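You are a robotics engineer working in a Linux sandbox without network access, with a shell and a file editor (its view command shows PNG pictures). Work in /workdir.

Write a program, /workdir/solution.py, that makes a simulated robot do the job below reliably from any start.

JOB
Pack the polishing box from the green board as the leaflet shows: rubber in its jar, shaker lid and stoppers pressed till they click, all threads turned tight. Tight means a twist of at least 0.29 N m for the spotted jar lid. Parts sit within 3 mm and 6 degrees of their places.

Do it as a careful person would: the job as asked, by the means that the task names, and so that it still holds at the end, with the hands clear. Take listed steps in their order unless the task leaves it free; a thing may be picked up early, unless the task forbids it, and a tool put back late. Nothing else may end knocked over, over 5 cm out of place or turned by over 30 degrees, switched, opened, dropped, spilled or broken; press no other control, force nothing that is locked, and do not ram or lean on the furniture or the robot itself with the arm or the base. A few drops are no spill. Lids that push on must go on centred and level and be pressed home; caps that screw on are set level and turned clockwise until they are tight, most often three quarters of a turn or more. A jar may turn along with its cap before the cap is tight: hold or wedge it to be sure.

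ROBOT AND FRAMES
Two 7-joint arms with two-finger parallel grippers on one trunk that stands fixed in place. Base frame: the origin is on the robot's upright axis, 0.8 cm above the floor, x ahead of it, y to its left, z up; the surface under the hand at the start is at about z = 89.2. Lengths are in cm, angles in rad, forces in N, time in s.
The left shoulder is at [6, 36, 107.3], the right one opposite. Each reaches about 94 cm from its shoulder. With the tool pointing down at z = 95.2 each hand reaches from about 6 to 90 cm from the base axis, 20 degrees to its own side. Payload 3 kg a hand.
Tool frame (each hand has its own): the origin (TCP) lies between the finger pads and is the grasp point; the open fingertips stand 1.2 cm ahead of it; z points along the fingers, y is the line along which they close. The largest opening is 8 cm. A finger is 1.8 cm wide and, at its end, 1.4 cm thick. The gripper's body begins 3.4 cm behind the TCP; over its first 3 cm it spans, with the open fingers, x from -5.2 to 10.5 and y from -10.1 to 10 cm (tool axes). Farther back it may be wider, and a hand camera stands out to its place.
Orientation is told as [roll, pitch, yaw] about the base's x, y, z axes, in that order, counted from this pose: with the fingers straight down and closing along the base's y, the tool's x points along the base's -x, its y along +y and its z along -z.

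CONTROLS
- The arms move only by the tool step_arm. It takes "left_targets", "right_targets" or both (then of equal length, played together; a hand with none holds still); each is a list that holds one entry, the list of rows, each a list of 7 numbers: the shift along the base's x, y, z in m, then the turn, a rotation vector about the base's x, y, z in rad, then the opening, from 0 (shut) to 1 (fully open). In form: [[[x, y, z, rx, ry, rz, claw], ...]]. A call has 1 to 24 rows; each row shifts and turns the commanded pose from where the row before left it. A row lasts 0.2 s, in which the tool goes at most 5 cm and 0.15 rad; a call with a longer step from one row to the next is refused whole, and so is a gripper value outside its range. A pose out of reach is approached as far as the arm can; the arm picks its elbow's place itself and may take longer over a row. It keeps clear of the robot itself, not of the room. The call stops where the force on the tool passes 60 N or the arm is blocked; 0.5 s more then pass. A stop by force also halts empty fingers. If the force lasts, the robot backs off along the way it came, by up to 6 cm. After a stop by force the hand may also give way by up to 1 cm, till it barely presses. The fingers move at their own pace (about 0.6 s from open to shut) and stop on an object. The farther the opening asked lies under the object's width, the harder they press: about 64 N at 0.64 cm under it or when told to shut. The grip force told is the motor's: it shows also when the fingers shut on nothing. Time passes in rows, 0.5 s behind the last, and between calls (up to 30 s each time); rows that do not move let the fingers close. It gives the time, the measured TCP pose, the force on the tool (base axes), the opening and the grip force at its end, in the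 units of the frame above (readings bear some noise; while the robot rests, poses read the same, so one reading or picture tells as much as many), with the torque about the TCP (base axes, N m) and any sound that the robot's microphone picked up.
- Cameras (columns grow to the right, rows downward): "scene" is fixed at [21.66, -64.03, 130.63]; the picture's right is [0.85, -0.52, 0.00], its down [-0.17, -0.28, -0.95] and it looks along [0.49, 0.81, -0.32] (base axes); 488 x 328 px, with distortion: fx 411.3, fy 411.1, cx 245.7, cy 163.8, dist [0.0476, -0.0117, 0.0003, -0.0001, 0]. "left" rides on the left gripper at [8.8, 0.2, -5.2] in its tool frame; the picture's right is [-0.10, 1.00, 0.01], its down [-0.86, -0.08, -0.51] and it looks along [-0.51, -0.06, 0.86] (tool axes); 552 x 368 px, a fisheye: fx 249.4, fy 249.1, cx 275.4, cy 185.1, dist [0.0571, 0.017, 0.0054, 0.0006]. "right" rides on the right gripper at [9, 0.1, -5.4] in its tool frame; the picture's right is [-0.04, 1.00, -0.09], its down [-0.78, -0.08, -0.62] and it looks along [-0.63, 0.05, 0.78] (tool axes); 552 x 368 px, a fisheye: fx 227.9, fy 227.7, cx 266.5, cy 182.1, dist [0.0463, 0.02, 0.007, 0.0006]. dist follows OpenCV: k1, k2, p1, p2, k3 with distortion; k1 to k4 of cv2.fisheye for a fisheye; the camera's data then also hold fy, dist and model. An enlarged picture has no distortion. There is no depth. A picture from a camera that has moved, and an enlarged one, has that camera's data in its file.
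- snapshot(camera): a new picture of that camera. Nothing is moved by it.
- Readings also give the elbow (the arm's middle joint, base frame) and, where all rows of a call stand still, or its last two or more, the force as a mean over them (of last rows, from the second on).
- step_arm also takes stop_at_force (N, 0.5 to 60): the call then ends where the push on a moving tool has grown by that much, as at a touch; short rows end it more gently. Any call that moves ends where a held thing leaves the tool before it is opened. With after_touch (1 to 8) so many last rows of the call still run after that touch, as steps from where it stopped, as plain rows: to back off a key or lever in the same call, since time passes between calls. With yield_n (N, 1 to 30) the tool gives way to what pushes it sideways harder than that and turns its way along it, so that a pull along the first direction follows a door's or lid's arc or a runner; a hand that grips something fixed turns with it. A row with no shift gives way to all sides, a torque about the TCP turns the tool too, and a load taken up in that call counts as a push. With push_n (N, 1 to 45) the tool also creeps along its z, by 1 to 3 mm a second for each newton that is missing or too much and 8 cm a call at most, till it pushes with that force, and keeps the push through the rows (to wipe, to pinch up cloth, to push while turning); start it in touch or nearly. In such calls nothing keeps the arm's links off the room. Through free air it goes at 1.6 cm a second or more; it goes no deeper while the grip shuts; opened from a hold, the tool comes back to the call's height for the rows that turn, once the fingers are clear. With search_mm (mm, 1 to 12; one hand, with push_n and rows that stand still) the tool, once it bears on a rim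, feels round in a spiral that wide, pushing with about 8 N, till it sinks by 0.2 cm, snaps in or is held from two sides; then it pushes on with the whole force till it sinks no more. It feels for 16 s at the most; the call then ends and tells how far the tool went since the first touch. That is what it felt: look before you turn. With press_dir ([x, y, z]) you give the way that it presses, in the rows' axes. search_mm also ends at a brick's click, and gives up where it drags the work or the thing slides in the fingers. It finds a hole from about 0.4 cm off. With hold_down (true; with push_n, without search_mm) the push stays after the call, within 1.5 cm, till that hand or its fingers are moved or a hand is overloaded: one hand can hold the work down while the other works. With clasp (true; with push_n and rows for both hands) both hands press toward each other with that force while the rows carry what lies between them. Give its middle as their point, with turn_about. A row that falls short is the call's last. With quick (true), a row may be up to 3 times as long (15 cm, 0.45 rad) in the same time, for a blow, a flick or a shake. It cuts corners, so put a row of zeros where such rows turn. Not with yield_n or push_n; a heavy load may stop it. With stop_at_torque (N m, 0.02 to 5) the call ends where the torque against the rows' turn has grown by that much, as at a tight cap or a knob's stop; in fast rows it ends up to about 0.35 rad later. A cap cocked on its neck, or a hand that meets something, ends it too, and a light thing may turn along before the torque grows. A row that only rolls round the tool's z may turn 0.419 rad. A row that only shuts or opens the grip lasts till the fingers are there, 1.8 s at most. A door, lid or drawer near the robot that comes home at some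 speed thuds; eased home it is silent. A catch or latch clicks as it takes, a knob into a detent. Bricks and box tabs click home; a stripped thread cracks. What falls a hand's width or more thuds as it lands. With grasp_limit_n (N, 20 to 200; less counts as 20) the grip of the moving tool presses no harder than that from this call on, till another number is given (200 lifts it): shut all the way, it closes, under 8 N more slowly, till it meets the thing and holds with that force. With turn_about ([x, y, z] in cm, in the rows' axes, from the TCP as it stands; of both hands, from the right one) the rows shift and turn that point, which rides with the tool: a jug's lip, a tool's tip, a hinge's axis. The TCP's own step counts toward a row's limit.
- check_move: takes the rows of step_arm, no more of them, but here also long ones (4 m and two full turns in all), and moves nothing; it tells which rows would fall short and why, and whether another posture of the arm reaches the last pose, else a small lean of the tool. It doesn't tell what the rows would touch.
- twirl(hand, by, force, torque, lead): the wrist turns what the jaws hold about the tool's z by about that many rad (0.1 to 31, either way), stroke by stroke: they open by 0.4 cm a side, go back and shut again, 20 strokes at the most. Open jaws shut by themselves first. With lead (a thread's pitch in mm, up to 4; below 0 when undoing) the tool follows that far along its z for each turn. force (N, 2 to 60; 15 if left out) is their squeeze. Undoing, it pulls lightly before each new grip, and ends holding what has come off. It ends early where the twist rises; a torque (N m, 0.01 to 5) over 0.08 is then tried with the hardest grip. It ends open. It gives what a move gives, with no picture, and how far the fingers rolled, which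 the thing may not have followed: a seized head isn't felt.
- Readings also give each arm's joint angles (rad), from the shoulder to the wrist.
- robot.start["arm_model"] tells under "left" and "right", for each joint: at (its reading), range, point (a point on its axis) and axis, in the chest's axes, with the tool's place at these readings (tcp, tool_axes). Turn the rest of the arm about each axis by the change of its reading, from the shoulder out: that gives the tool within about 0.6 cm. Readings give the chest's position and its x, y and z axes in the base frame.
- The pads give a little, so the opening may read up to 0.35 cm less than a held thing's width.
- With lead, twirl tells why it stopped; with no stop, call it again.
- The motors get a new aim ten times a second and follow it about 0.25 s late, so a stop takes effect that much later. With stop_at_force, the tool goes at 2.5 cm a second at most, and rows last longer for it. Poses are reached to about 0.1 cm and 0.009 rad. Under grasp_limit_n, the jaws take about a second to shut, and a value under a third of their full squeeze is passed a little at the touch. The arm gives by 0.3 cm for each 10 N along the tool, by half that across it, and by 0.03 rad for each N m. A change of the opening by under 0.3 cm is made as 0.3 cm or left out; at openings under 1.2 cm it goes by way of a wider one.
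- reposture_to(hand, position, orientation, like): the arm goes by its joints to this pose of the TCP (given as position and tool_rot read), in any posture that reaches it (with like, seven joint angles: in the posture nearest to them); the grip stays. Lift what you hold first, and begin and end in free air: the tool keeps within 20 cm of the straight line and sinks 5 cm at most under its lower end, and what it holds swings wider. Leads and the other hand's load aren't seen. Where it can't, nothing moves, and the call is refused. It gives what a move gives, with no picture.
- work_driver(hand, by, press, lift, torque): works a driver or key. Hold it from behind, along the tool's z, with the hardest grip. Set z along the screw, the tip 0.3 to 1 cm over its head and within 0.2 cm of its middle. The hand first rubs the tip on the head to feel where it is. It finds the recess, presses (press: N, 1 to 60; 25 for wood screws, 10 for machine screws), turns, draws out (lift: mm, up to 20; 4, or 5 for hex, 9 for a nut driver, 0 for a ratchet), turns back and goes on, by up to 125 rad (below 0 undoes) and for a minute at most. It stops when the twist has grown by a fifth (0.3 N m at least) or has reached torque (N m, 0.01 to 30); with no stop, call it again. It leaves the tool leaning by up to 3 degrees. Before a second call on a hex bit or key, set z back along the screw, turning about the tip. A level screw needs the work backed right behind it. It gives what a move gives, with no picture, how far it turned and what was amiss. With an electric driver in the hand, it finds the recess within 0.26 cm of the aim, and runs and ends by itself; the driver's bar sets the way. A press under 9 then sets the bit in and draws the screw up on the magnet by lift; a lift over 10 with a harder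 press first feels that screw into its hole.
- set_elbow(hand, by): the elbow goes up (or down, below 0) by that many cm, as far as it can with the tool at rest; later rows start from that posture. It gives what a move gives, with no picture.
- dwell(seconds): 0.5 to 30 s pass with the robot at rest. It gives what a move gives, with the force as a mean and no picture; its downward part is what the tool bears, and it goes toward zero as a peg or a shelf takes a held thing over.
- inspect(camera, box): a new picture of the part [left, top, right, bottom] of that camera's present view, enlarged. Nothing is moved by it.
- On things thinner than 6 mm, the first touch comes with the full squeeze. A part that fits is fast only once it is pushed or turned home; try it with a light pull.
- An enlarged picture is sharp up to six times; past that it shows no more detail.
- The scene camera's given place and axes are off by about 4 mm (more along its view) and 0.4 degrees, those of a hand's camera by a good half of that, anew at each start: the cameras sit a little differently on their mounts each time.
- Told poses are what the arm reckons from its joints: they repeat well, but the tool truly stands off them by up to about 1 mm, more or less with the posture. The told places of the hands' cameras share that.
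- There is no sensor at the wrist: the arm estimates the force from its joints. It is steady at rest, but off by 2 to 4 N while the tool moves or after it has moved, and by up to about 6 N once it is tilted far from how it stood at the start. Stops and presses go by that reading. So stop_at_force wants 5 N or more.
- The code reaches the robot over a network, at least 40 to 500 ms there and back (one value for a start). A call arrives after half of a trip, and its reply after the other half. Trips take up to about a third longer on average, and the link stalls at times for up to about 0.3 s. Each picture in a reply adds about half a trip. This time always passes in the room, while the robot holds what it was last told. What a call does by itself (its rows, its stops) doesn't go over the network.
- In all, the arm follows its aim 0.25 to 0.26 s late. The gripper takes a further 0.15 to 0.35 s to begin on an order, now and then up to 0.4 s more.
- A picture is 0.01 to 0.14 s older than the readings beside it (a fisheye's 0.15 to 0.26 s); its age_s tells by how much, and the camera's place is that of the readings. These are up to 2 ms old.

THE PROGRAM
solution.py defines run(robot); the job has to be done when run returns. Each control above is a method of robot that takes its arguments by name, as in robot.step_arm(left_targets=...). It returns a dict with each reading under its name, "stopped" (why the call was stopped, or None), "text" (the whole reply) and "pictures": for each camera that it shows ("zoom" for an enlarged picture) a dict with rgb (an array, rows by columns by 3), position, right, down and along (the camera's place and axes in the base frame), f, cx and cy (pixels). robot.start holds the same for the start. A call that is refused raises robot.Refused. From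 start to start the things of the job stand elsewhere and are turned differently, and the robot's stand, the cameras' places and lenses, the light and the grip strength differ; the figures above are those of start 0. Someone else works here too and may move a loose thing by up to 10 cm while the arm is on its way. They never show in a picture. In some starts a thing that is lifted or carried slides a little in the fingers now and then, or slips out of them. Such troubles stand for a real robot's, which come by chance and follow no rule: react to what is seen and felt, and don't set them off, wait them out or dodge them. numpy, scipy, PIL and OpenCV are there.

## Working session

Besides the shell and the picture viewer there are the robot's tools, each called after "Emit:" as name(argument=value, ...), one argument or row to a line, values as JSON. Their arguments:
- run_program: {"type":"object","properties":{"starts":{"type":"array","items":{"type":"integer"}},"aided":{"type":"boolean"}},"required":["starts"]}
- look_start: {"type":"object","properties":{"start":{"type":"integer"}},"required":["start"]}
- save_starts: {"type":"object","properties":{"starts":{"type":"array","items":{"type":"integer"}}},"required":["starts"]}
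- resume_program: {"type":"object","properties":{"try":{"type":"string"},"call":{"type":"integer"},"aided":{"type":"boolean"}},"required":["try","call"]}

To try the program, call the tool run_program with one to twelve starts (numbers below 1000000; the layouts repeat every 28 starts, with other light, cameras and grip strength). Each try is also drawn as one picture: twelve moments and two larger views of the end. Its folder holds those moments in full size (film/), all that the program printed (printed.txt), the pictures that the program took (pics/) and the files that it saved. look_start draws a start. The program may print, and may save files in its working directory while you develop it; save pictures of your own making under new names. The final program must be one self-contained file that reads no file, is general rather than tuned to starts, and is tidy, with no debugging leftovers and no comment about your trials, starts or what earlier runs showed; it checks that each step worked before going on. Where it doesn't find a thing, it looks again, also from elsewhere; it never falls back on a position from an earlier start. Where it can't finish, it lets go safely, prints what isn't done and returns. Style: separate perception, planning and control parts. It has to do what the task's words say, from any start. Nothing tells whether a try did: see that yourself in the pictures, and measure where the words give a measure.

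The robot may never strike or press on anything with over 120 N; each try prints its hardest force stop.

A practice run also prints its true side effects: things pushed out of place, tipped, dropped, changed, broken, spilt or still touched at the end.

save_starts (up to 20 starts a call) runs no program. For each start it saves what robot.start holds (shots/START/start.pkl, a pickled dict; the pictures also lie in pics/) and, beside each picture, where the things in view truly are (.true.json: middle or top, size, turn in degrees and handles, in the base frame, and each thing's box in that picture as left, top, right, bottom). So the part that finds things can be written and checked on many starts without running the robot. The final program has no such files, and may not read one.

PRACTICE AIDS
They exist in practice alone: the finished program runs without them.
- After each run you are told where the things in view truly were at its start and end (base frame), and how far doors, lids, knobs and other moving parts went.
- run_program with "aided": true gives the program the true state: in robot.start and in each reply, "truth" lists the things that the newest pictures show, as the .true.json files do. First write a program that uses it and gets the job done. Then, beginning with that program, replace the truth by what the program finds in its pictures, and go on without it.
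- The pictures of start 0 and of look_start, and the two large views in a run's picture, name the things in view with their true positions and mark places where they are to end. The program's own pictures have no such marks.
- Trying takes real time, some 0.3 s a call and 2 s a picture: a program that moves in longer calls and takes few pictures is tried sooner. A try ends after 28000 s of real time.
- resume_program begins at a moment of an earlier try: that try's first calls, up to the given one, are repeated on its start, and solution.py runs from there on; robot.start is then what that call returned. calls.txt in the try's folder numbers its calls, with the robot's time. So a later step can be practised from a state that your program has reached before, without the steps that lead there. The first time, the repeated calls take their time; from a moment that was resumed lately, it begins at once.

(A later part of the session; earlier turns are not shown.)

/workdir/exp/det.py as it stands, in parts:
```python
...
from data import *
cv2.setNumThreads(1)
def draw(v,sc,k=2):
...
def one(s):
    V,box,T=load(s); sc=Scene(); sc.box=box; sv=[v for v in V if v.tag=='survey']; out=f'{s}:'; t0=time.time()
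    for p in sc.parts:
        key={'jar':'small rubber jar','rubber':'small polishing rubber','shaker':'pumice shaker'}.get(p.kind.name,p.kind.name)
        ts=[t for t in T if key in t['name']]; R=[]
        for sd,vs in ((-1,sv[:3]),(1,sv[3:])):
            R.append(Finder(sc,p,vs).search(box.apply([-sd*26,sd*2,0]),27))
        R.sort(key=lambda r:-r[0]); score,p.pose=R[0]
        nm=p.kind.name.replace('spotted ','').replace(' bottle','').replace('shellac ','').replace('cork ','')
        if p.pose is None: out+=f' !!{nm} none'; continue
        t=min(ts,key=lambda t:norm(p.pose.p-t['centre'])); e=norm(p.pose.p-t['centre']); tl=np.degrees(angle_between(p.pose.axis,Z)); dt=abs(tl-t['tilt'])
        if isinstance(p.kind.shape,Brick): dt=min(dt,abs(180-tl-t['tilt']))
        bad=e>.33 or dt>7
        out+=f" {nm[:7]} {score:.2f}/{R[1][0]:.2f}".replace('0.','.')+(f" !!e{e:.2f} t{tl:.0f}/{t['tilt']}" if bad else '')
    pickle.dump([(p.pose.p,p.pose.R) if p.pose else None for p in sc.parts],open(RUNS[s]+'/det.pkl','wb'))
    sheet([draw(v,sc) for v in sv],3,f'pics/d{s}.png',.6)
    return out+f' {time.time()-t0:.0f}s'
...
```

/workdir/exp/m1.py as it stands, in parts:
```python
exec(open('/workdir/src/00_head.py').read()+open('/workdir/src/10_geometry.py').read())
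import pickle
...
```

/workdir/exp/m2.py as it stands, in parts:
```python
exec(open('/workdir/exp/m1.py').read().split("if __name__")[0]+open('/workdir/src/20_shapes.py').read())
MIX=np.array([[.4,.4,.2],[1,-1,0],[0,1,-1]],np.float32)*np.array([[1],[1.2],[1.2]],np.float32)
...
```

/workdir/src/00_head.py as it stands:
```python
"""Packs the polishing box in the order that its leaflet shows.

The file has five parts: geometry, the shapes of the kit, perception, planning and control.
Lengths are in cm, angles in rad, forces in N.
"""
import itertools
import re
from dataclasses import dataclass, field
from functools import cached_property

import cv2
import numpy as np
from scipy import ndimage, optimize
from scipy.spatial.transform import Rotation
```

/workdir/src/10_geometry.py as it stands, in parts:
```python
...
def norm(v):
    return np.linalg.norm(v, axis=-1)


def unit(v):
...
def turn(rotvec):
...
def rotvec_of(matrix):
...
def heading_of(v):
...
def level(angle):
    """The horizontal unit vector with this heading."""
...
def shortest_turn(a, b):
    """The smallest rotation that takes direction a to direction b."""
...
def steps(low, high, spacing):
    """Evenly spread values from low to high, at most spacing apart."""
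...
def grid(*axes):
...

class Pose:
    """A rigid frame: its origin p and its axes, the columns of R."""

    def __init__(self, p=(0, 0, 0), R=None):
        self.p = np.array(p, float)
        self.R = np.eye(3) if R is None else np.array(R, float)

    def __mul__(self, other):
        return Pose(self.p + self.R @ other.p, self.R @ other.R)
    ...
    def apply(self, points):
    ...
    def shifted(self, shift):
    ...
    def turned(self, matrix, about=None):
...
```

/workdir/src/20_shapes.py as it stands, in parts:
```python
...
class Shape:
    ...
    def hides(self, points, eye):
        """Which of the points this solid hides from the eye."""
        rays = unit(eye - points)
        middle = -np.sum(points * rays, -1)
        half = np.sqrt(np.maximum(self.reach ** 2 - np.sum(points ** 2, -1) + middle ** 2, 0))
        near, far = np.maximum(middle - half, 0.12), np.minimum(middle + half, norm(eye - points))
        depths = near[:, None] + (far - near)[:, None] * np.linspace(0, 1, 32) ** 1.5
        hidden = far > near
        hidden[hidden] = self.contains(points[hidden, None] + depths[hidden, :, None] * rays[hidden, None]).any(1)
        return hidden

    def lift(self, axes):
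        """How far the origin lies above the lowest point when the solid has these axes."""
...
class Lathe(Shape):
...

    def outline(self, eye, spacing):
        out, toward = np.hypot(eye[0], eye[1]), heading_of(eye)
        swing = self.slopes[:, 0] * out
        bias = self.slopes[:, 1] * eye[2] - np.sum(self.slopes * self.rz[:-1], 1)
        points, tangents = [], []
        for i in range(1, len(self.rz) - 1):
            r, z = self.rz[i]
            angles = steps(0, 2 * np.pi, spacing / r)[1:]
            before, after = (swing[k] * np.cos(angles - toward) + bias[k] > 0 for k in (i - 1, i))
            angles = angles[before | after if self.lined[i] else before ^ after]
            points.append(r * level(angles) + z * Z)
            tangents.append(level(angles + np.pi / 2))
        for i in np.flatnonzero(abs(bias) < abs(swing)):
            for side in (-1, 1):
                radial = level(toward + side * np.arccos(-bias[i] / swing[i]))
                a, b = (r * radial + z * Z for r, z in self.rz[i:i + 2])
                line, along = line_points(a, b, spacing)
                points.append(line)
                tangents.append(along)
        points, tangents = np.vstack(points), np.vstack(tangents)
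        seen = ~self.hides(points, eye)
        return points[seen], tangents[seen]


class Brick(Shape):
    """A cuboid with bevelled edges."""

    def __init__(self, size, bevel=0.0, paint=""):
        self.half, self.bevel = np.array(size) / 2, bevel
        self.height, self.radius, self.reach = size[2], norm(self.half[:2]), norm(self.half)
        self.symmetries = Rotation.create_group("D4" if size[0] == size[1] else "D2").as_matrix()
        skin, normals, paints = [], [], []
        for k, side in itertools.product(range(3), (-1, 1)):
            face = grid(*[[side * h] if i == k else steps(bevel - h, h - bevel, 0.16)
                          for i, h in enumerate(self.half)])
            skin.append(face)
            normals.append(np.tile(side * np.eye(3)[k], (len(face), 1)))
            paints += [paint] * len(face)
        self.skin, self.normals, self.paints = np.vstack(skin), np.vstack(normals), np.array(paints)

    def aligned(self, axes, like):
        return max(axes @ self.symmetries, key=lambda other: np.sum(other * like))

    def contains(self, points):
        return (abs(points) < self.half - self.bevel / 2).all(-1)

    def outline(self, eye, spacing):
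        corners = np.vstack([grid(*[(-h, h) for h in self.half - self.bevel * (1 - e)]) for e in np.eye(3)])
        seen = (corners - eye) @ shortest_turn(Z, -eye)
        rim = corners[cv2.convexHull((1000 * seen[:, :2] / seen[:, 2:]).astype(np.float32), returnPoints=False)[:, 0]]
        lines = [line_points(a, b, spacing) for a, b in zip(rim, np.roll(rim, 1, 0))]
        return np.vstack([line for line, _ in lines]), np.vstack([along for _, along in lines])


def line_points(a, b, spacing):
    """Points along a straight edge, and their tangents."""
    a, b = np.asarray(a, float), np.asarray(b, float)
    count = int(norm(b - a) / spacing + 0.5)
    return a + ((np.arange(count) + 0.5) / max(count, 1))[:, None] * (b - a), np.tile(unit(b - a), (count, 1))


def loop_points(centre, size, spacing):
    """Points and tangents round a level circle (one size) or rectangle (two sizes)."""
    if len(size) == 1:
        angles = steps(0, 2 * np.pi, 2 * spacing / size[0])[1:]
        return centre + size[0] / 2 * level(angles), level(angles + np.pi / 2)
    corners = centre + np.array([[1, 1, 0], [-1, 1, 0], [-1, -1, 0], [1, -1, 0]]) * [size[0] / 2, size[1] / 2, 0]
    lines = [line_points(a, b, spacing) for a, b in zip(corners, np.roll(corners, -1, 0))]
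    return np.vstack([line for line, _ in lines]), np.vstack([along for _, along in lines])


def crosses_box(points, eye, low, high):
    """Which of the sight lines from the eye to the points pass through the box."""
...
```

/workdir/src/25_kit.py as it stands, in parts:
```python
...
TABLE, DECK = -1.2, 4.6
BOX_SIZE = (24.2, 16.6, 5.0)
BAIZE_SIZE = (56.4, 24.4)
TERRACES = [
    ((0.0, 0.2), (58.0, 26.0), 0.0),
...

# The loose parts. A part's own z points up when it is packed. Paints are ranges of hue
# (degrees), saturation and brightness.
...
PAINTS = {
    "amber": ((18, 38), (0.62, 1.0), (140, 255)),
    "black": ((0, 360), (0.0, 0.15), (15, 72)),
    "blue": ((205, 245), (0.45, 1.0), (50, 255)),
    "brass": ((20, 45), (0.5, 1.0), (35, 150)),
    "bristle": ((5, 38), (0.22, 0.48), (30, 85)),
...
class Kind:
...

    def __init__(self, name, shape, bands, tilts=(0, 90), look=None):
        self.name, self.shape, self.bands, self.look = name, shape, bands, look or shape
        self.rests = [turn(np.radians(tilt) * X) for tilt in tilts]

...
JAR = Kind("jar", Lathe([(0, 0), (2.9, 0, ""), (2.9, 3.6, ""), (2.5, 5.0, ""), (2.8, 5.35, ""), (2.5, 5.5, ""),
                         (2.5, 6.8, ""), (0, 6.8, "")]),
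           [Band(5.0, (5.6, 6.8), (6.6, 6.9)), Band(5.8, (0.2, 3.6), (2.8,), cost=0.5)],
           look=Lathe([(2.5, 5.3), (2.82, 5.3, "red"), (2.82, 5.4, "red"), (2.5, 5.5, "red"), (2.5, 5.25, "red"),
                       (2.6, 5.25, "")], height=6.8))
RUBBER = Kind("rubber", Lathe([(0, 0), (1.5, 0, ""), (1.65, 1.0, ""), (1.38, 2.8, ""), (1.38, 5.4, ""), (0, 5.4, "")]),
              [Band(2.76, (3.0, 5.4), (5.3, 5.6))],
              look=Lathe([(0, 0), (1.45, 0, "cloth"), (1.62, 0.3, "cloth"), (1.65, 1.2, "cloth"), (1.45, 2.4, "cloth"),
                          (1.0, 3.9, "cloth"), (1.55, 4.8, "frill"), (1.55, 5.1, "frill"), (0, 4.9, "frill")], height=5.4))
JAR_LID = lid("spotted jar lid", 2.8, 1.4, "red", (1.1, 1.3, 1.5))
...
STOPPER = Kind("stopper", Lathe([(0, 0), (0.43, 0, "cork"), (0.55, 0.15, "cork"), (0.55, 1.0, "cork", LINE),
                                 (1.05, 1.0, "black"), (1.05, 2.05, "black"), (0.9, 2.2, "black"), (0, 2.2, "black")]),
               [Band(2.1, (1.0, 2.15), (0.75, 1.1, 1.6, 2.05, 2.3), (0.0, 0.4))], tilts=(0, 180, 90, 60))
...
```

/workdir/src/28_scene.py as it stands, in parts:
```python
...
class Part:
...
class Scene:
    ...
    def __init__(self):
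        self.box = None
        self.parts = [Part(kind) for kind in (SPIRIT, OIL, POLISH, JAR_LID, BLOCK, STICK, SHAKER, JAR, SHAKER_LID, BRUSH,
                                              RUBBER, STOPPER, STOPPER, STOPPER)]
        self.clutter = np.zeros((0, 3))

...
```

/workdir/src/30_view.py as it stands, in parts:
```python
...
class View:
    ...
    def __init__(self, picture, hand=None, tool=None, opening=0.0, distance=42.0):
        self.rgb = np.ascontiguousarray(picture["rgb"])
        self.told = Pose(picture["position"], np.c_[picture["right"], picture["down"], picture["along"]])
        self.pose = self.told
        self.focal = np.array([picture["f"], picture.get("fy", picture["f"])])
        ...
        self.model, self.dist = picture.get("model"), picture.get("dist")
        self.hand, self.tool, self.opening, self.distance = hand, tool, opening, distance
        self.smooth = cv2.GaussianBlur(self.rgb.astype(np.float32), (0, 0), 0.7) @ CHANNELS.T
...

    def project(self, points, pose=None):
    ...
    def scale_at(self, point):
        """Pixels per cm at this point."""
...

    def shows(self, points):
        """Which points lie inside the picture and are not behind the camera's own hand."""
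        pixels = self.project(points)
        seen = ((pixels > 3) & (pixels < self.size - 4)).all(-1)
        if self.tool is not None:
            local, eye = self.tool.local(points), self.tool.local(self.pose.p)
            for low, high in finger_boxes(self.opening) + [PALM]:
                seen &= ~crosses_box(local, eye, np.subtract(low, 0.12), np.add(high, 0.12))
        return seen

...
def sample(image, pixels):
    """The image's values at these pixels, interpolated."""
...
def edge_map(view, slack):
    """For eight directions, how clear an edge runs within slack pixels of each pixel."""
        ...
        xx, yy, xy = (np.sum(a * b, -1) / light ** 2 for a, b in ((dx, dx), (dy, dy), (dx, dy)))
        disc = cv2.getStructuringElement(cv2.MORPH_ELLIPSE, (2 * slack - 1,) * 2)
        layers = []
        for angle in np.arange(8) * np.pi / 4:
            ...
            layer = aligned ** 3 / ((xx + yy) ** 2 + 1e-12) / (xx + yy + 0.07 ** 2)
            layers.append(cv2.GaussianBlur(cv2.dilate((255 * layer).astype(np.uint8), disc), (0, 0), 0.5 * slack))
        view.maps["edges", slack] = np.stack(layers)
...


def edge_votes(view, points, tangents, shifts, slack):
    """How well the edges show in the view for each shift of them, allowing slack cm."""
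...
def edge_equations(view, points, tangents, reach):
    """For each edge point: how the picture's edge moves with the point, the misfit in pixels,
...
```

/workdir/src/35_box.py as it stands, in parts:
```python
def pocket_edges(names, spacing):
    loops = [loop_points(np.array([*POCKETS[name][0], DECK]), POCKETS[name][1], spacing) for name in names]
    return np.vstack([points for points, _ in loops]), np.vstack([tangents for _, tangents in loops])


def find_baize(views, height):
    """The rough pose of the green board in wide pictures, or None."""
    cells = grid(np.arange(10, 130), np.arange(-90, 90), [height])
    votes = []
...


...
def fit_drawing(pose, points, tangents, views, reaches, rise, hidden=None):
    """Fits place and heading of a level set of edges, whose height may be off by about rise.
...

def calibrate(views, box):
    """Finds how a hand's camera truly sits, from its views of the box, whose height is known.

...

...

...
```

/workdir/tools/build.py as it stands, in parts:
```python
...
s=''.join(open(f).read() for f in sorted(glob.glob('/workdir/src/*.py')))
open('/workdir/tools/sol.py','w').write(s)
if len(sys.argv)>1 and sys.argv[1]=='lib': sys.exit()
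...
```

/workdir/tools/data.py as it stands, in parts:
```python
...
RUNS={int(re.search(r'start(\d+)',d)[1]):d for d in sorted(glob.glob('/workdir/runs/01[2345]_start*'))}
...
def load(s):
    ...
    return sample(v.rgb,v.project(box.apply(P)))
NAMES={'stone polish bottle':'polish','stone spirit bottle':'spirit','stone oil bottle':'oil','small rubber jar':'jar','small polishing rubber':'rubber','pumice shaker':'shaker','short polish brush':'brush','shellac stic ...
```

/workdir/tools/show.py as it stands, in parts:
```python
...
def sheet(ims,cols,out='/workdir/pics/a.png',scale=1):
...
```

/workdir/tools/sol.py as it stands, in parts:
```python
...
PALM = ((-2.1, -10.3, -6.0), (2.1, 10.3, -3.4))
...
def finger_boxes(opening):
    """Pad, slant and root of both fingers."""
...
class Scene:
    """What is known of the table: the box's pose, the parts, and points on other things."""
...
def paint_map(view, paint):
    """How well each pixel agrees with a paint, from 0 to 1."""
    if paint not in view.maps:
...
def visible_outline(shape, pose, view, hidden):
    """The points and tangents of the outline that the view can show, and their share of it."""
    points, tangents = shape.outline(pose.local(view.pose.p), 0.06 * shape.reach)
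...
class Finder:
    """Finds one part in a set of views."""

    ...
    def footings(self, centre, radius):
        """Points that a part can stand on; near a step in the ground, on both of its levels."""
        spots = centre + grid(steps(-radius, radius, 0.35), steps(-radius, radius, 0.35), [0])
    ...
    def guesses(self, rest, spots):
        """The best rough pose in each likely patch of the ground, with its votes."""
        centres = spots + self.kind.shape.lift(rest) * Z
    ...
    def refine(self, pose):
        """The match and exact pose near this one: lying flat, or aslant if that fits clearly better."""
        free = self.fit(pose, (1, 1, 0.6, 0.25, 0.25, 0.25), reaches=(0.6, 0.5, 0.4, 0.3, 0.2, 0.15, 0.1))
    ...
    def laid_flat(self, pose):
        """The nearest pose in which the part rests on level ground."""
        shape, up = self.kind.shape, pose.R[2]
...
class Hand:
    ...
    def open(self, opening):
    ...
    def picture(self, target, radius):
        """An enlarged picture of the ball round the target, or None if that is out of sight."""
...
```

View /workdir/pics/a.png

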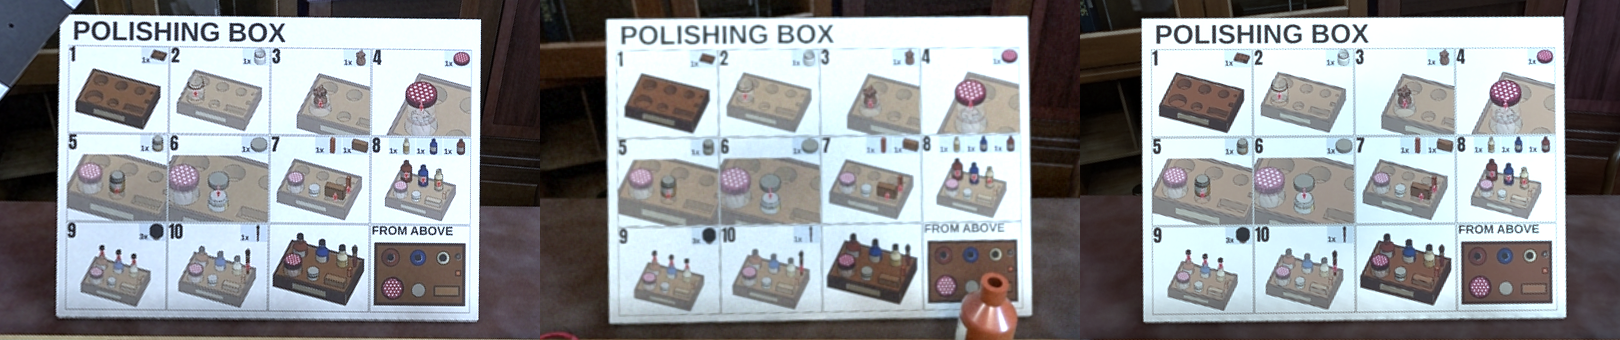

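```bash
cd /workdir && cat > tools/ed.py <<'E'
def sub(path,*pairs):
    path='/workdir/'+path; s=open(path).read()
    for a,b in zip(pairs[::2],pairs[1::2]):
        assert s.count(a)==1,(path,s.count(a),a)
        s=s.replace(a,b)
    open(path,'w').write(s)
def between(path,a,b,new):
    path='/workdir/'+path; s=open(path).read(); i=s.index(a); j=s.index(b,i+1) if b else len(s)
    open(path,'w').write(s[:i]+new+s[j:])
E
python3 - <<'E'
import sys; sys.path.insert(0,'tools')
from ed import *
sub('src/20_shapes.py','''def line_points(a, b, spacing):''','''class Easel(Shape):
    """A leaning sheet with its stand, with its origin in the middle of the sheet."""

    def __init__(self, width, setback, height, depth):
        self.half, self.back = np.array([width, setback, height]) / 2, depth - setback / 2
        self.reach = norm(self.half + (depth - setback) * Y)
        self.corners = self.half * [[-1, -1, -1], [1, -1, -1], [1, 1, 1], [-1, 1, 1]]
        self.skin = grid(steps(-width / 2, width / 2, 0.2), steps(-setback / 2, self.back, 0.2), [0])
        self.skin[:, 2] = np.minimum(self.skin[:, 1] / self.half[1], 1) * self.half[2]

    def contains(self, points):
        x, y, z = np.moveaxis(points / self.half, -1, 0)
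        return (abs(x) < 1.02) & (points[..., 1] < self.back) & (z < np.minimum(y, 1) + 0.05) & (z > -1)


def line_points(a, b, spacing):''',
'''        lines = [line_points(a, b, spacing) for a, b in zip(rim, np.roll(rim, 1, 0))]
        return np.vstack([line for line, _ in lines]), np.vstack([along for _, along in lines])
''','''        return polygon_points(rim, spacing)
''',
'''    lines = [line_points(a, b, spacing) for a, b in zip(corners, np.roll(corners, -1, 0))]
    return np.vstack([line for line, _ in lines]), np.vstack([along for _, along in lines])
''','''    return polygon_points(corners, spacing)
''','''def loop_points(''','''def polygon_points(corners, spacing):
    return joined(line_points(a, b, spacing) for a, b in zip(corners, np.roll(corners, 1, 0)))


def joined(edges):
    points, tangents = zip(*edges)
    return np.vstack(points), np.vstack(tangents)


def loop_points(''')
between('src/25_kit.py','TERRACES = [','# The loose','''LEAFLET = Easel(42.0, 15.1, 26.5, 19.3)


@dataclass
class Level:
    """A level circle (one size) or rectangle (two sizes) at some height, sunk below rim if a hole."""
    centre: tuple
    size: tuple
    height: float
    rim: float = DECK

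    def covers(self, places):
        if len(self.size) == 1:
            return norm(places - self.centre) < self.size[0] / 2
        return (abs(places - self.centre) < np.divide(self.size, 2)).all(-1)

    def edge(self, height, spacing):
        return loop_points(np.array([*self.centre, height]), self.size, spacing)


TERRACES = [
    Level((0.0, 0.2), (58.0, 26.0), 0.0, TABLE),
    Level((0.0, 0.2), BAIZE_SIZE, 0.0, 0.0),
    Level((19.5, -8.8), (12.0, 3.2), 1.4, 0.0),
    Level((-25.5, -8.8), (3.6, 3.6), 2.6, 0.0),
    Level((0.0, 0.0), BOX_SIZE[:2], BOX_SIZE[2], 0.0),
    Level((0.0, 0.0), (22.6, 15.0), DECK, BOX_SIZE[2]),
]
RACK_HOLES = [Level((x, -8.8), (1.2,), 0.4, 1.4) for x in (15.5, 19.5, 23.5)] + [Level((-25.5, -8.8), (1.05,), 0.1, 2.6)]
POCKETS = {
    "polish bottle": Level((-7.8, 4.4), (4.76,), 1.1),
    "spirit bottle": Level((-0.5, 4.4), (4.16,), 1.1),
    "oil bottle": Level((6.2, 4.4), (3.56,), 1.1),
    "brush": Level((10.2, 4.8), (1.0,), 1.1),
    "shellac stick": Level((10.2, 0.4), (1.44, 1.44), 1.1),
    "jar": Level((-7.2, -3.8), (5.96,), 2.2),
    "shaker": Level((-0.3, -4.2), (3.66,), 2.3),
    "cork block": Level((7.2, -4.4), (6.76, 2.76), 2.3),
}
HOLES = RACK_HOLES + list(POCKETS.values())


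''')
between('src/35_box.py','    loops = [','\n\ndef find_baize','    return joined(POCKETS[name].edge(DECK, spacing) for name in names)\n')
sub('src/35_box.py','def calibrate(','''def find_leaflet(views, box):
    """The pose of the leaflet, which stands somewhere behind the board, or None."""
    pose = box * Pose([0, BAIZE_SIZE[1] / 2 + LEAFLET.half[1] + 5, TABLE + LEAFLET.half[2]])
    points, tangents = polygon_points(LEAFLET.corners, 0.5)
    shifts = grid(steps(-8, 8, 0.3), steps(-4, 4, 0.3), [0]) @ box.R.T
    inward = -unit(points)
    votes = np.zeros(len(shifts))
    for view in views:
        seen = view.shows(pose.apply(points))
        inner, outer = (sample(view.smooth[..., 0], view.project(pose.apply((points + step * inward)[seen]) + shifts[:, None]))
                        for step in (0.5, -0.5))
        votes += np.log((inner + 10) / (outer + 10)).clip(0, 0.8).sum(1)
    pose, match = fit_drawing(pose.shifted(shifts[votes.argmax()]), points, tangents, views, (8, 6, 4, 3), 0.1)
    return pose if match > 0.25 else None


def calibrate(''')
between('src/28_scene.py','        self.clutter =','','''        self.leaflet = None
        self.clutter = np.zeros((0, 3))

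    def others(self, *left_out):
        return [part for part in self.parts if part.pose is not None and part not in left_out]

    def solids(self, *left_out):
        """The shapes and poses of the leaflet and the parts."""
        parts = [(part.kind.shape, part.pose) for part in self.others(*left_out)]
        return parts + [(LEAFLET, self.leaflet)] * (self.leaflet is not None)

    def ground(self, points):
        """The height of the table, board or box under each point."""
        places = self.box.local(points)[..., :2]
        heights = np.full(places.shape[:-1], TABLE)
        for area in TERRACES + HOLES:
            heights[area.covers(places)] = area.height
        return self.box.p[2] + heights

    def hides(self, points, eye, *left_out):
        """Which points the board's fittings, the leaflet or an opaque part hide from the eye."""
        hidden, local = np.zeros(len(points), bool), self.box.local(points)
        for area in TERRACES:
            centre, half = np.array(area.centre), np.divide(area.size, 2)
            hidden |= crosses_box(local, self.box.local(eye), [*(centre - half), TABLE], [*(centre + half), area.height - 0.5])
        for shape, pose in self.solids(*left_out):
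            if shape is not JAR.shape:
                hidden |= shape.hides(pose.local(points), pose.local(eye))
        return hidden
''')
sub('src/20_shapes.py','''        depths = near[:, None] + (far - near)[:, None] * np.linspace(0, 1, 32) ** 1.5
        hidden = far > near
        hidden[hidden] = self.contains(points[hidden, None] + depths[hidden, :, None] * rays[hidden, None]).any(1)
''','''        hidden = far > near
        if hidden.any():
            depths = near[hidden, None] + (far - near)[hidden, None] * (np.arange(24) / 23) ** 1.5
            hidden[hidden] = self.contains(points[hidden, None] + depths[..., None] * rays[hidden, None]).any(1)
''')
sub('src/10_geometry.py','return np.linalg.norm(v, axis=-1)','return np.sqrt(np.einsum("...i,...i", v, v))')
between('src/20_shapes.py','''    def outline(self, eye, spacing):
        out,''','\n\nclass Brick','''    @cache
    def rings(self, spacing):
        """Points round every ring of the profile: the ring's number, the point and its tangent."""
        angles = [steps(0, 2 * np.pi, spacing / r)[1:] for r in self.rz[1:-1, 0]]
        ring, angles = np.repeat(np.arange(len(angles)) + 1, list(map(len, angles))), np.concatenate(angles)
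        return ring, self.rz[ring, :1] * level(angles) + self.rz[ring, 1:] * Z, level(angles + np.pi / 2)

    @cache
    def flanks(self, spacing):
        """Points along every stretch of the profile: the stretch's number, the point and its tangent."""
        lines = [line_points(a, b, spacing) for a, b in zip(self.rz, self.rz[1:])]
        return np.repeat(np.arange(len(lines)), [len(line) for line, _ in lines]), *joined(lines)

    def outline(self, eye, spacing):
        swing = self.slopes[:, 0] * np.hypot(eye[0], eye[1])
        bias = self.slopes[:, 1] * eye[2] - np.sum(self.slopes * self.rz[:-1], 1)
        ring, points, tangents = self.rings(spacing)
        cosines = tangents @ level(heading_of(eye) + np.pi / 2)
        before, after = (swing[k] * cosines + bias[k] > 0 for k in (ring - 1, ring))
        shown = np.where(self.lined[ring], before | after, before ^ after)
        edges = [(points[shown], tangents[shown])]
        grazed = (abs(bias) < abs(swing))[self.flanks(spacing)[0]]
        stretch, *flank = (values[grazed] for values in self.flanks(spacing))
        for side in (-1, 1):
            radial = level(heading_of(eye) + side * np.arccos(-bias[stretch] / swing[stretch]))
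            edges.append([rz[:, :1] * radial + rz[:, 1:] * Z for rz in flank])
        points, tangents = joined(edges)
        seen = ~self.hides(points, eye)
        return points[seen], tangents[seen]
''')
sub('src/00_head.py','import cached_property','import cache, cached_property')
sub('src/30_view.py','''        if self.tool is not None:
            local, eye = self.tool.local(points), self.tool.local(self.pose.p)
            for low, high in finger_boxes(self.opening) + [PALM]:
                seen &= ~crosses_box(local, eye, np.subtract(low, 0.12), np.add(high, 0.12))
''','''        if self.tool is not None:
            low, high = np.array(finger_boxes(self.opening) + [PALM]).transpose(1, 0, 2)
            seen &= ~crosses_box(self.tool.local(points)[..., None, :], self.tool.local(self.pose.p),
                                 low - 0.12, high + 0.12).any(-1)
''','''        pixels = self.project(points)
        seen = ((pixels > 3) & (pixels < self.size - 4)).all(-1)
''','''        seen = self.frames(points)
''','''    def shows(self''','''    def frames(self, points):
        pixels = self.project(points)
        return ((pixels > 3) & (pixels < self.size - 4)).all(-1)

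    def stencil(self, points, width):
        """A mask of the pixels within about width cm of the points."""
        mask = np.zeros(self.rgb.shape[:2], np.uint8)
        columns, rows = np.round(self.project(points[self.frames(points)])).astype(int).T
        mask[rows, columns] = 1
        return cv2.dilate(mask, disc(width * self.scale + 0.5))

    def shows(self''',"self.hand, self.tool, self.opening, self.distance = hand, tool, opening, distance","self.hand, self.tool, self.opening, self.scale = hand, tool, opening, picture[\"f\"] / distance",
'''        disc = cv2.getStructuringElement(cv2.MORPH_ELLIPSE, (2 * slack - 1,) * 2)
''','','np.uint8), disc),','np.uint8), disc(slack - 1)),')
sub('src/10_geometry.py','class Pose:','''def disc(radius):
    """A round kernel with this radius in cells."""
    span = np.arange(-int(radius + 0.4), int(radius + 0.4) + 1)
    return (np.hypot(*np.meshgrid(span, span)) <= radius + 0.4).astype(np.uint8)


class Pose:''')
E
cat > src/40_parts.py <<'E'


def paint_map(view, paint):
    """How well each pixel agrees with a paint, from 0 to 1."""
    if paint not in view.maps:
        soft = cv2.GaussianBlur(view.rgb.astype(np.float32), (0, 0), 0.8)
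        hue, saturation, value = cv2.split(cv2.cvtColor(soft, cv2.COLOR_RGB2HSV))
        hues, saturations, values = PAINTS[paint]
        off_hue = np.maximum(abs((hue - np.mean(hues) + 180) % 360 - 180) - np.ptp(hues) / 2, 0)
        misfit = ((np.radians(off_hue) * saturation / 0.07) ** 2
                  + ((saturation - saturation.clip(*saturations)) / 0.08) ** 2
                  + (np.log((value + 1) / (value.clip(*values) + 1)) / 0.25) ** 2)
        view.maps[paint] = np.exp(-misfit).astype(np.float32)
        if paint == "frill":
            light, grain = np.log(view.smooth[..., 0] + 10), 0.3 * view.scale
            speckle = cv2.GaussianBlur(abs(light - cv2.GaussianBlur(light, (0, 0), grain)), (0, 0), grain)
            view.maps[paint] *= np.clip((speckle - 0.03) / 0.05, 0, 1)
    return view.maps[paint]


def fixed_edges(view, box):
    """A mask of the edges of the board and the box in the view."""
    if "fixed" not in view.maps:
        edges = [area.edge(area.rim, 0.05) for area in TERRACES + HOLES] + [area.edge(area.height, 0.05) for area in TERRACES]
        view.maps["fixed"] = view.stencil(box.apply(joined(edges)[0]), 0.15)
    return view.maps["fixed"]


class Finder:
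    """Finds one part in a set of views."""

    def __init__(self, scene, part, views):
        self.scene, self.part, self.views = scene, part, views
        self.kind, self.look = part.kind, part.kind.look

    def shown(self, view, points):
        return view.shows(points) & ~self.scene.hides(points, view.pose.p, self.part)

    def outline(self, view, pose):
        """The points and tangents of the outline that the view can show, and their share of it."""
        points, tangents = self.look.outline(pose.local(view.pose.p), 0.06 * self.look.reach)
        points = pose.apply(points)
        seen = self.shown(view, points) & (sample(fixed_edges(view, self.scene.box), view.project(points)) == 0)
        return points[seen], tangents[seen] @ pose.R.T, seen.sum() / max(len(seen), 1)

    def paint_votes(self, view, pose, shifts, thorough=False):
        """How well the part's paints show in the view, for each shift of it."""
        look, eye = self.look, pose.local(view.pose.p)
        points, paints = look.skin[look.dabs], look.paints[look.dabs]
        weights = np.maximum(np.sum(unit(eye - points) * look.normals[look.dabs], -1) - 0.2, 0)
        weights[weights > 0] *= ~look.hides(points[weights > 0], eye)
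        if thorough:
            weights *= self.shown(view, pose.apply(points))
        votes, shares = [np.full(len(shifts), 0.3)], [0.01]
        for paint in set(paints[weights > 0]):
            these = (paints == paint) & (weights > 0)
            found = sample(paint_map(view, paint), view.project(pose.apply(points[these]) + shifts[:, None]))
            votes.append(found @ weights[these] / weights[these].sum())
            shares.append(weights[these].sum() ** 0.7)
        return (np.exp(np.average(np.log(np.array(votes) + 0.15), 0, shares)) - 0.15).clip(0)

    def match(self, pose):
        """How well the views show the part's outline and paints at this pose, from 0 to 1."""
        scores, shares = [0.0], [0.1 * min(len(self.views), 3)]
        for view in self.views:
            points, tangents, share = self.outline(view, pose)
            if len(points) > 5:
                edges = edge_equations(view, points, tangents, 1.5 + 0.12 * view.scale_at(pose.p))[2].mean()
                scores.append(edges * np.sqrt(self.paint_votes(view, pose, np.zeros((1, 3)), True)[0]))
                shares.append(share)
        return np.average(scores, weights=shares) / self.kind.clarity

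    def fit(self, prior, spread, frame=np.eye(3), reaches=(0.5, 0.35, 0.25, 0.15, 0.1, 0.1)):
        """Fits the outline; spread tells how far it may shift and turn along the frame's axes."""
        pose, axes = prior, np.kron(np.eye(2), frame)
        stiffness = axes / np.square(spread) @ axes.T
        for reach in reaches:
            system, pull = stiffness.copy(), stiffness @ np.r_[prior.p - pose.p, rotvec_of(prior.R @ pose.R.T)]
            for view in self.views:
                points, tangents, _ = self.outline(view, pose)
                if len(points) > 5:
                    scale = view.scale_at(pose.p)
                    slopes, misfit, weight = edge_equations(view, points, tangents, 1.2 + reach * scale)
                    rows = np.c_[slopes, np.cross(points - pose.p, slopes)]
                    weight = 0.2 * weight / (0.4 + 0.025 * scale) ** 2
                    system, pull = system + rows.T * weight @ rows, pull + rows.T @ (weight * misfit)
            change = np.linalg.solve(system, pull)
            pose = pose.turned(turn(change[3:])).shifted(change[:3])
        return pose

    def search(self):
        """The best match anywhere in the views, and its pose."""
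        best, spots = (0.0, None), self.footings()
        for rest in self.kind.rests:
            guesses = sorted(self.guesses(rest, spots), key=lambda guess: -guess[0])
            poses = (pose for votes, pose in guesses if votes > 0.5 * guesses[0][0] and self.has_room(pose))
            for pose in itertools.islice(poses, 5):
                score, pose = Finder(self.scene, self.part, [view for view in self.views if view.frames(pose.p)]).refine(pose)
                if score > best[0] and self.has_room(pose):
                    best = score, pose
                if best[0] > 0.8:
                    return best
        return best

    def footings(self):
        """Points that a part can stand on; near a step in the ground, on both of its levels."""
        places = grid(steps(-56, 56, 0.35), steps(-38, 32, 0.35))
        spots = [np.c_[places, np.full(len(places), TABLE)][~TERRACES[0].covers(1.08 * places)]]
        spots += [np.c_[places, np.full(len(places), area.height)][area.covers(places - np.sign(places - area.centre))]
                  for area in TERRACES[:1] + TERRACES[2:4] + TERRACES[5:]]
        return self.scene.box.apply(np.vstack(spots + [[*hole.centre, hole.height] for hole in HOLES]))

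    @cached_property
    def marks(self):
        """For each view, how much of the part's paints lies on unexplained edges round each pixel."""
        maps, dabs = [], self.look.skin[self.look.dabs]
        for view in self.views:
            known = [pose.apply(shape.skin) for shape, pose in self.scene.solids(self.part) if shape is not JAR.shape]
            explained = cv2.dilate(fixed_edges(view, self.scene.box), disc(2)) | view.stencil(np.vstack([*known, -Z]), 0.3)
            paints = np.max([paint_map(view, paint) for paint in set(self.look.paints[self.look.dabs])], 0)
            window = (int(1.8 * norm(dabs.std(0)) * view.scale) | 1,) * 2
            maps.append(cv2.blur(cv2.blur(paints * (1 - explained) * edge_map(view, 3).max(0), window), window))
        return maps

    def guesses(self, rest, spots):
        """The best rough pose in each likely patch of the ground, with its votes."""
        centres = spots + self.kind.shape.lift(rest) * Z
        middles = centres + (self.look.skin[self.look.dabs].mean(0) @ rest[2]) * Z
        seen = np.array([view.frames(middles) for view in self.views])
        marks = np.array([sample(marks, view.project(middles)) for view, marks in zip(self.views, self.marks)])
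        hints = (np.sqrt(marks.clip(0)) * seen).sum(0) / (seen.sum(0) + 0.3) * (seen.sum(0) >= min(2, len(seen)))
        if isinstance(self.look, Brick):
            headings = np.arange(12) * np.pi / 12
        else:
            headings = [0] if abs(rest[2, 2]) > 0.99 else steps(0, 2 * np.pi, min(1.2 / self.look.reach, 0.5))[1:]
        likely = np.argsort(-hints)[:np.sum(hints > 0.5 * hints.max())]
        for _ in range(30 if len(headings) == 1 else 12):
            if not len(likely):
                break
            shifts = centres[likely] - centres[likely[0]]
            patch = (abs(shifts) < 2.2).all(1)
            poses = [Pose(centres[likely[0]], turn(heading * Z) @ rest) for heading in headings]
            votes = np.array([self.votes(pose, shifts[patch]) for pose in poses])
            which, shift = np.unravel_index(votes.argmax(), votes.shape)
            yield votes.max(), poses[which].shifted(shifts[patch][shift])
            likely = likely[~patch]

    def votes(self, pose, shifts):
        """A quick, lenient match for each shift of the pose."""
        votes = [np.zeros(len(shifts))]
        for view in self.views:
            if view.frames(pose.p):
                points, tangents = self.look.outline(pose.local(view.pose.p), 0.14 * self.look.reach)
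                votes.append(edge_votes(view, pose.apply(points), tangents @ pose.R.T, shifts, 0.25)
                             * np.sqrt(self.paint_votes(view, pose, shifts)))
        return np.sum(votes, 0) / (len(votes) - 0.7)

    def refine(self, pose):
        """The match and exact pose near this one: lying flat, or aslant if that fits clearly better."""
        free = self.fit(pose, (1, 1, 0.6, 0.25, 0.25, 0.25), reaches=(0.6, 0.5, 0.4, 0.3, 0.2, 0.15, 0.1))
        flat = self.fit(self.laid_flat(free), (1, 1, 0.03, 0.002, 0.002, 0.25), reaches=(0.3, 0.2, 0.1, 0.1))
        on_step = np.ptp(self.scene.ground(free.apply(self.kind.shape.skin[::20]))) > 0.1
        free_match, flat_match = self.match(free), self.match(flat)
        return (free_match, free) if free_match > flat_match * (1.12 if on_step else 1.5) else (flat_match, flat)

    def laid_flat(self, pose):
        """The nearest pose in which the part rests on level ground."""
        shape, up = self.kind.shape, pose.R[2]
        if isinstance(shape, Brick):
            ups = np.vstack([np.eye(3), -np.eye(3)])
        else:
            ups = np.array([rest[2, 2] * Z + norm(rest[2, :2]) * unit(up * [1, 1, 0]) for rest in self.kind.rests])
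        axes = shortest_turn(pose.R @ ups[(ups @ up).argmax()], Z) @ pose.R
        heights = np.unique(self.scene.ground(pose.apply(shape.skin[::20]))) + shape.lift(axes)
        return Pose([*pose.p[:2], heights[abs(heights - pose.p[2]).argmin()]], axes)

    def has_room(self, pose):
        """Whether the part can lie so without reaching into the box or another thing."""
        points = pose.apply(0.8 * self.kind.shape.skin[::20])
        taken = points[:, 2] < self.scene.ground(points) - 1.2
        for shape, other in self.scene.solids(self.part):
            if (self.kind, shape) != (RUBBER, JAR.shape):
                taken |= shape.contains(other.local(points))
        return taken.mean() < 0.08
E
python3 - <<'E'
import sys; sys.path.insert(0,'/workdir/tools')
from ed import *
sub('src/25_kit.py','look=None):','look=None, clarity=0.62):','''self.name, self.shape, self.bands, self.look = name, shape, bands, look or shape''','''self.name, self.shape, self.bands, self.look, self.clarity = name, shape, bands, look or shape, clarity''','"frill")], height=5.4))','"frill")], height=5.4),\n              clarity=0.38)')
between('exp/det.py',"        for sd,vs in","        nm=","        f=Finder(sc,p,sv); score,p.pose=f.search(); R=[0,(0,)]\n        if SECOND and p.pose and (p.kind is not STOPPER or p is sc.parts[-1]): R[1]=Finder(sc,Part(p.kind),sv).search()\n")
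sub('exp/det.py',"    for p in sc.parts:\n        key","    sc.leaflet=find_leaflet(sv,box); out+=str(box.local(sc.leaflet.p)[:2].round(1))\n    for p in sc.parts:\n        key","cv2.setNumThreads(1)","cv2.setNumThreads(1); import os; SECOND=os.environ.get('SECOND')")
E
python3 tools/build.py lib; export OMP_NUM_THREADS=1 OPENBLAS_NUM_THREADS=1; python3 --version; python3 exp/det.py | sed 's#/\.00##g'
```

```text
Python 3.13.15
1:[ 0.1 23.7] spirit .98 oil 1.03 polish .91 jar lid .72 !!e0.17 t7/17 block 1.11 stick .91 shaker .93 jar 1.15 shaker  .48 !!e29.16 t77/0 brush .34 !!e41.09 t90/0 rubber .90 stopper 1.06 stopper .83 stopper .91 15s
2:[-0.  23.8] spirit 1.05 oil 1.07 polish .84 jar lid .90 block 1.23 stick 1.12 shaker .81 jar 1.18 shaker  .48 !!e27.18 t90/21 brush .20 !!e1.32 t0/0 rubber 1.16 stopper 1.20 stopper .86 stopper .92 14s
3:[ 0.  23.7] spirit .91 oil 1.20 polish .79 jar lid .95 block 1.22 stick .91 shaker .83 jar 1.10 shaker  .55 !!e19.38 t81/0 brush .31 !!e12.13 t0/0 rubber .77 stopper 1.07 stopper 1.04 stopper .85 19s
4:[ 0.4 23.7] spirit 1.16 oil 1.09 polish .88 jar lid .80 block 1.05 stick 1.13 shaker .81 jar 1.21 shaker  .71 brush .24 !!e42.99 t3/0 rubber .67 stopper .80 stopper .63 stopper .18 !!e44.80 t0/92 24s
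5:[ 0.2 23.8] spirit .99 oil 1.07 polish .83 jar lid 1.10 block 1.19 stick .83 shaker .88 jar 1.18 shaker  .76 brush .24 !!e19.55 t0/0 rubber 1.03 stopper .89 stopper .94 !!e0.27 t9/0 stopper .54 15s
6:[-0.1 23.8] spirit .87 oil 1.11 polish .84 jar lid .84 block .26 !!e69.28 t90/0 stick 1.19 shaker .85 jar .85 shaker  .90 brush .16 !!e20.12 t0/0 rubber 1.13 stopper .74 !!e0.63 t17/0 stopper .62 !!e0.29 t9/0 stopper .48 22s
7:[-0.2 23.9] spirit .87 oil .83 polish .76 jar lid .95 block 1.13 stick .93 shaker .77 jar 1.08 shaker  .94 brush .30 !!e12.60 t0/0 rubber 1.02 stopper .84 stopper .94 stopper .96 16s
8:[-0.  23.7] spirit 1.09 oil .35 !!e79.60 t0/0 polish .25 !!e51.64 t90/0 jar lid .77 !!e0.27 t5/14 block 1.23 stick .91 shaker .98 jar 1.30 shaker  .86 brush .21 !!e21.71 t0/0 rubber .95 stopper 1.13 stopper .71 stopper .65 20s
9:[ 1.1 23.8] spirit 1.00 oil 1.17 polish .89 jar lid .67 !!e0.19 t0/22 block 1.20 stick 1.01 shaker .90 jar 1.09 shaker  .78 brush .22 !!e46.91 t0/0 rubber 1.28 stopper .85 stopper .59 stopper .37 !!e56.04 t49/180 19s
10:[-0.2 23.9] spirit .94 oil 1.08 polish .89 jar lid .91 block 1.18 stick .83 shaker .62 jar 1.05 shaker  .45 !!e25.49 t90/26 brush .25 !!e14.30 t0/0 rubber 1.06 stopper .97 stopper .82 stopper .29 !!e6.58 t11/0 18s
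11:[ 0.1 23.6] spirit .98 oil 1.06 polish .96 jar lid .55 block 1.19 stick .92 shaker .89 jar 1.05 shaker  .85 brush .34 !!e10.38 t0/0 rubber .99 stopper 1.06 stopper .86 stopper .33 !!e56.60 t60/92 16s
12:[ 0.  23.8] spirit 1.06 oil 1.05 polish .83 jar lid .94 block 1.25 stick .97 shaker .60 jar 1.08 shaker  .62 !!e26.50 t79/0 brush .22 !!e22.46 t0/0 rubber 1.13 stopper 1.17 stopper .92 stopper .98 17s
13:[ 0.1 23.7] spirit 1.06 oil 1.14 polish .16 !!e21.86 t80/0 jar lid .87 block 1.08 stick .99 shaker 1.02 jar 1.18 shaker  .60 !!e79.62 t81/0 brush .26 !!e14.44 t0/0 rubber .98 stopper 1.00 stopper .82 stopper .37 !!e49.87 t0/0 18s
14:[ 0.  23.6] spirit 1.06 oil .82 polish .91 jar lid .93 block 1.20 stick .86 shaker .82 jar 1.15 shaker  .83 brush .20 !!e12.83 t2/0 rubber .71 !!e12.35 t0/0 stopper .87 stopper .84 stopper .28 !!e9.70 t0/180 19s
15:[ 0.1 23.7] spirit .87 oil 1.03 polish .77 jar lid .90 block 1.24 stick 1.10 shaker .84 jar 1.18 shaker  .83 brush .26 !!e5.52 t0/0 rubber .81 !!e16.14 t0/0 stopper .54 stopper .46 !!e0.54 t30/0 stopper .42 !!e26.70 t64/0 21s
16:[ 0.2 23.6] spirit .90 oil 1.13 polish .90 jar lid .73 block 1.17 stick .86 shaker .79 jar .93 shaker  .90 brush .31 !!e7.10 t0/0 rubber .76 stopper .83 stopper .73 stopper .37 !!e54.16 t0/180 20s
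17:[-0.  23.7] spirit 1.06 oil .94 polish .95 jar lid .77 block 1.27 stick 1.22 shaker .81 jar 1.05 shaker  .80 brush .22 !!e21.29 t0/0 rubber 1.10 stopper 1.25 stopper 1.07 stopper .84 13s
18:[ 0.1 23.8] spirit .94 oil 1.01 polish .16 !!e13.52 t90/0 jar lid .90 block 1.17 stick .07 !!e11.56 t0/90 shaker .79 jar 1.03 shaker  .77 brush .19 !!e20.89 t0/0 rubber 1.09 stopper .82 stopper 1.02 stopper .79 22s
19:[-0.  23.8] spirit .98 oil .93 polish .85 jar lid .98 block 1.17 stick .73 shaker .77 jar .93 shaker  .79 brush .20 !!e21.26 t0/0 rubber 1.18 stopper 1.00 stopper .84 stopper .88 17s
21:[-0.2 23.9] spirit .82 oil 1.02 polish .26 !!e55.28 t0/0 jar lid 1.03 block 1.17 stick 1.01 shaker .97 jar 1.24 shaker  .57 !!e79.10 t90/33 brush .19 !!e5.99 t0/0 rubber .49 !!e29.59 t90/0 stopper .79 stopper .41 stopper .36 !!e36.64 t0/0 23s
26:[ 0.1 23.7] spirit 1.09 oil 1.13 polish 1.08 jar lid .71 block 1.23 stick .94 shaker .97 jar .99 shaker  .78 brush .17 !!e24.83 t90/0 rubber .90 !!e0.36 t0/0 stopper .96 stopper 1.10 stopper 1.07 14s
28:[-2.  23.8] spirit 1.04 oil 1.14 polish .33 !!e56.24 t0/0 jar lid .98 block 1.16 stick .99 shaker .79 jar .43 !!e9.49 t90/0 shaker  .83 brush .28 !!e12.56 t0/0 rubber .82 !!e8.19 t0/0 stopper 1.22 stopper .88 stopper .78 19s
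```

```bash
cd /workdir && cat > exp/dbg.py <<'E'
import sys,time; sys.path.insert(0,'tools'); sys.path.insert(0,'exp')
from data import *
np.set_printoptions(precision=2,suppress=True,linewidth=160)
ims=[]
for a in sys.argv[1:]:
    s,i=map(int,a.split(':')); V,box,T=load(s); sc=Scene(); sc.box=box; sv=[v for v in V if v.tag=='survey']; sc.leaflet=find_leaflet(sv,box)
    D=pickle.load(open(RUNS[s]+'/det.pkl','rb'))
    for p,d in zip(sc.parts[:i],D): p.pose=Pose(*d) if d else None
    p=sc.parts[i]; key={'jar':'small rubber jar','rubber':'small polishing rubber','shaker':'pumice shaker'}.get(p.kind.name,p.kind.name)
    t=max([t for t in T if key in t['name']],key=lambda t:min([99]+[norm(q.pose.p-t['centre']) for q in sc.others() if q.kind is p.kind]))
    f=Finder(sc,p,sv); c=np.array(t['centre'])
    P=max([Pose(c,turn(h*Z)@turn(np.radians(t['tilt'])*X)) for h in np.arange(36)*np.pi/18],key=lambda P:f.votes(P,np.zeros((1,3))))
    sc_,Q=f.refine(P); g=list(f.guesses(min(p.kind.rests,key=lambda r:abs(r[2,2]-P.R[2,2])),f.footings()))
    print(a,p.kind.name,box.local(c),'tilt',t['tilt'],'votes',f.votes(P,np.zeros((1,3))),'match %.2f ref %.2f'%(f.match(P),sc_),Q.p-c,f.has_room(Q),len(g),[(k,round(float(v),2),round(float(norm(q.p-c)),1)) for k,(v,q) in enumerate(g) if norm(q.p-c)<3 or v>=sorted([x[0] for x in g])[-2:][0]])
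    for v in sv:
        if v.frames(c):
            u=v.project(c); w=int(max(p.kind.shape.reach*1.2,2.5)*v.scale_at(c)); k=300/(2*w)
            im=cv2.resize(cv2.getRectSubPix(v.rgb,(2*w,2*w),tuple(map(float,u))),(300,300),interpolation=cv2.INTER_CUBIC); im=(255*(im/255)**.75).astype(np.uint8)
            pts,tg,sh=f.outline(v,Q)
            for q in v.project(pts)[::2]: cv2.circle(im,tuple(np.round((q-u)*k+149.5).astype(int).tolist()),1,(0,255,0),-1)
            if len(pts)>5: cv2.putText(im,f"{a} e{edge_equations(v,pts,tg,1.5+.12*v.scale_at(c))[2].mean():.2f} p{f.paint_votes(v,Q,np.zeros((1,3)),True)[0]:.2f} s{sh:.2f}",(2,14),0,.5,(255,255,0))
            ims.append(im)
sheet(ims,6)
E
python3 exp/dbg.py 1:8 12:8 1:9 3:9 6:4 8:1 8:2 13:2 18:5 28:7
```

```text
1:8 shaker lid [-26.58  15.26  -0.62] tilt 0 votes [0.62] match 0.77 ref 0.93 [-0.03  0.05 -0.04] True 30 [(5, 0.22, 80.5), (12, 0.21, 73.9)]
12:8 shaker lid [-30.85  16.45  -0.62] tilt 0 votes [0.63] match 0.73 ref 0.79 [ 0.08 -0.03 -0.05] True 30 [(2, 0.28, 20.7), (10, 0.24, 85.3)]
1:9 brush [-25.48  -8.67   6.28] tilt 0 votes [0.58] match 0.68 ref 0.89 [-0.    0.08  0.02] True 30 [(1, 0.23, 20.9), (3, 0.23, 21.4)]
3:9 brush [-25.57  -8.88   6.28] tilt 0 votes [0.63] match 0.79 ref 0.98 [-0.   -0.07  0.02] True 30 [(0, 0.23, 21.0), (10, 0.26, 12.1)]
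6:4 cork block [28.44  1.41  2.22] tilt 0 votes [0.82] match 0.56 ref 1.26 [-0.05 -0.12 -0.03] True 12 [(0, 0.21, 70.4), (11, 0.23, 20.6)]
8:1 oil bottle [28.56 -7.69  4.88] tilt 0 votes [0.72] match 0.98 ref 1.08 [-0.03  0.04  0.01] True 30 [(0, 0.26, 79.1), (22, 0.26, 70.9)]
8:2 polish bottle [18.27  9.51  4.88] tilt 0 votes [0.63] match 0.77 ref 0.93 [ 0.06 -0.06 -0.  ] True 30 [(0, 0.18, 54.6), (2, 0.18, 54.7)]
13:2 polish bottle [22.03  9.12  4.92] tilt 0 votes [0.53] match 0.43 ref 0.81 [-0.04  0.16 -0.03] True 30 [(15, 0.24, 20.0), (17, 0.23, 19.7)]
18:5 shellac stick [18.43 -4.59  0.62] tilt 90 votes [0.53] match 0.32 ref 0.39 [0.1  0.05 0.03] False 12 [(9, 0.21, 11.6), (11, 0.18, 11.0)]
28:7 jar [-35.44  -8.44   2.18] tilt 0 votes [0.85] match 1.14 ref 1.22 [ 0.01 -0.04  0.02] False 30 [(0, 0.31, 15.9), (2, 0.26, 15.1), (22, 0.16, 1.3)]
```

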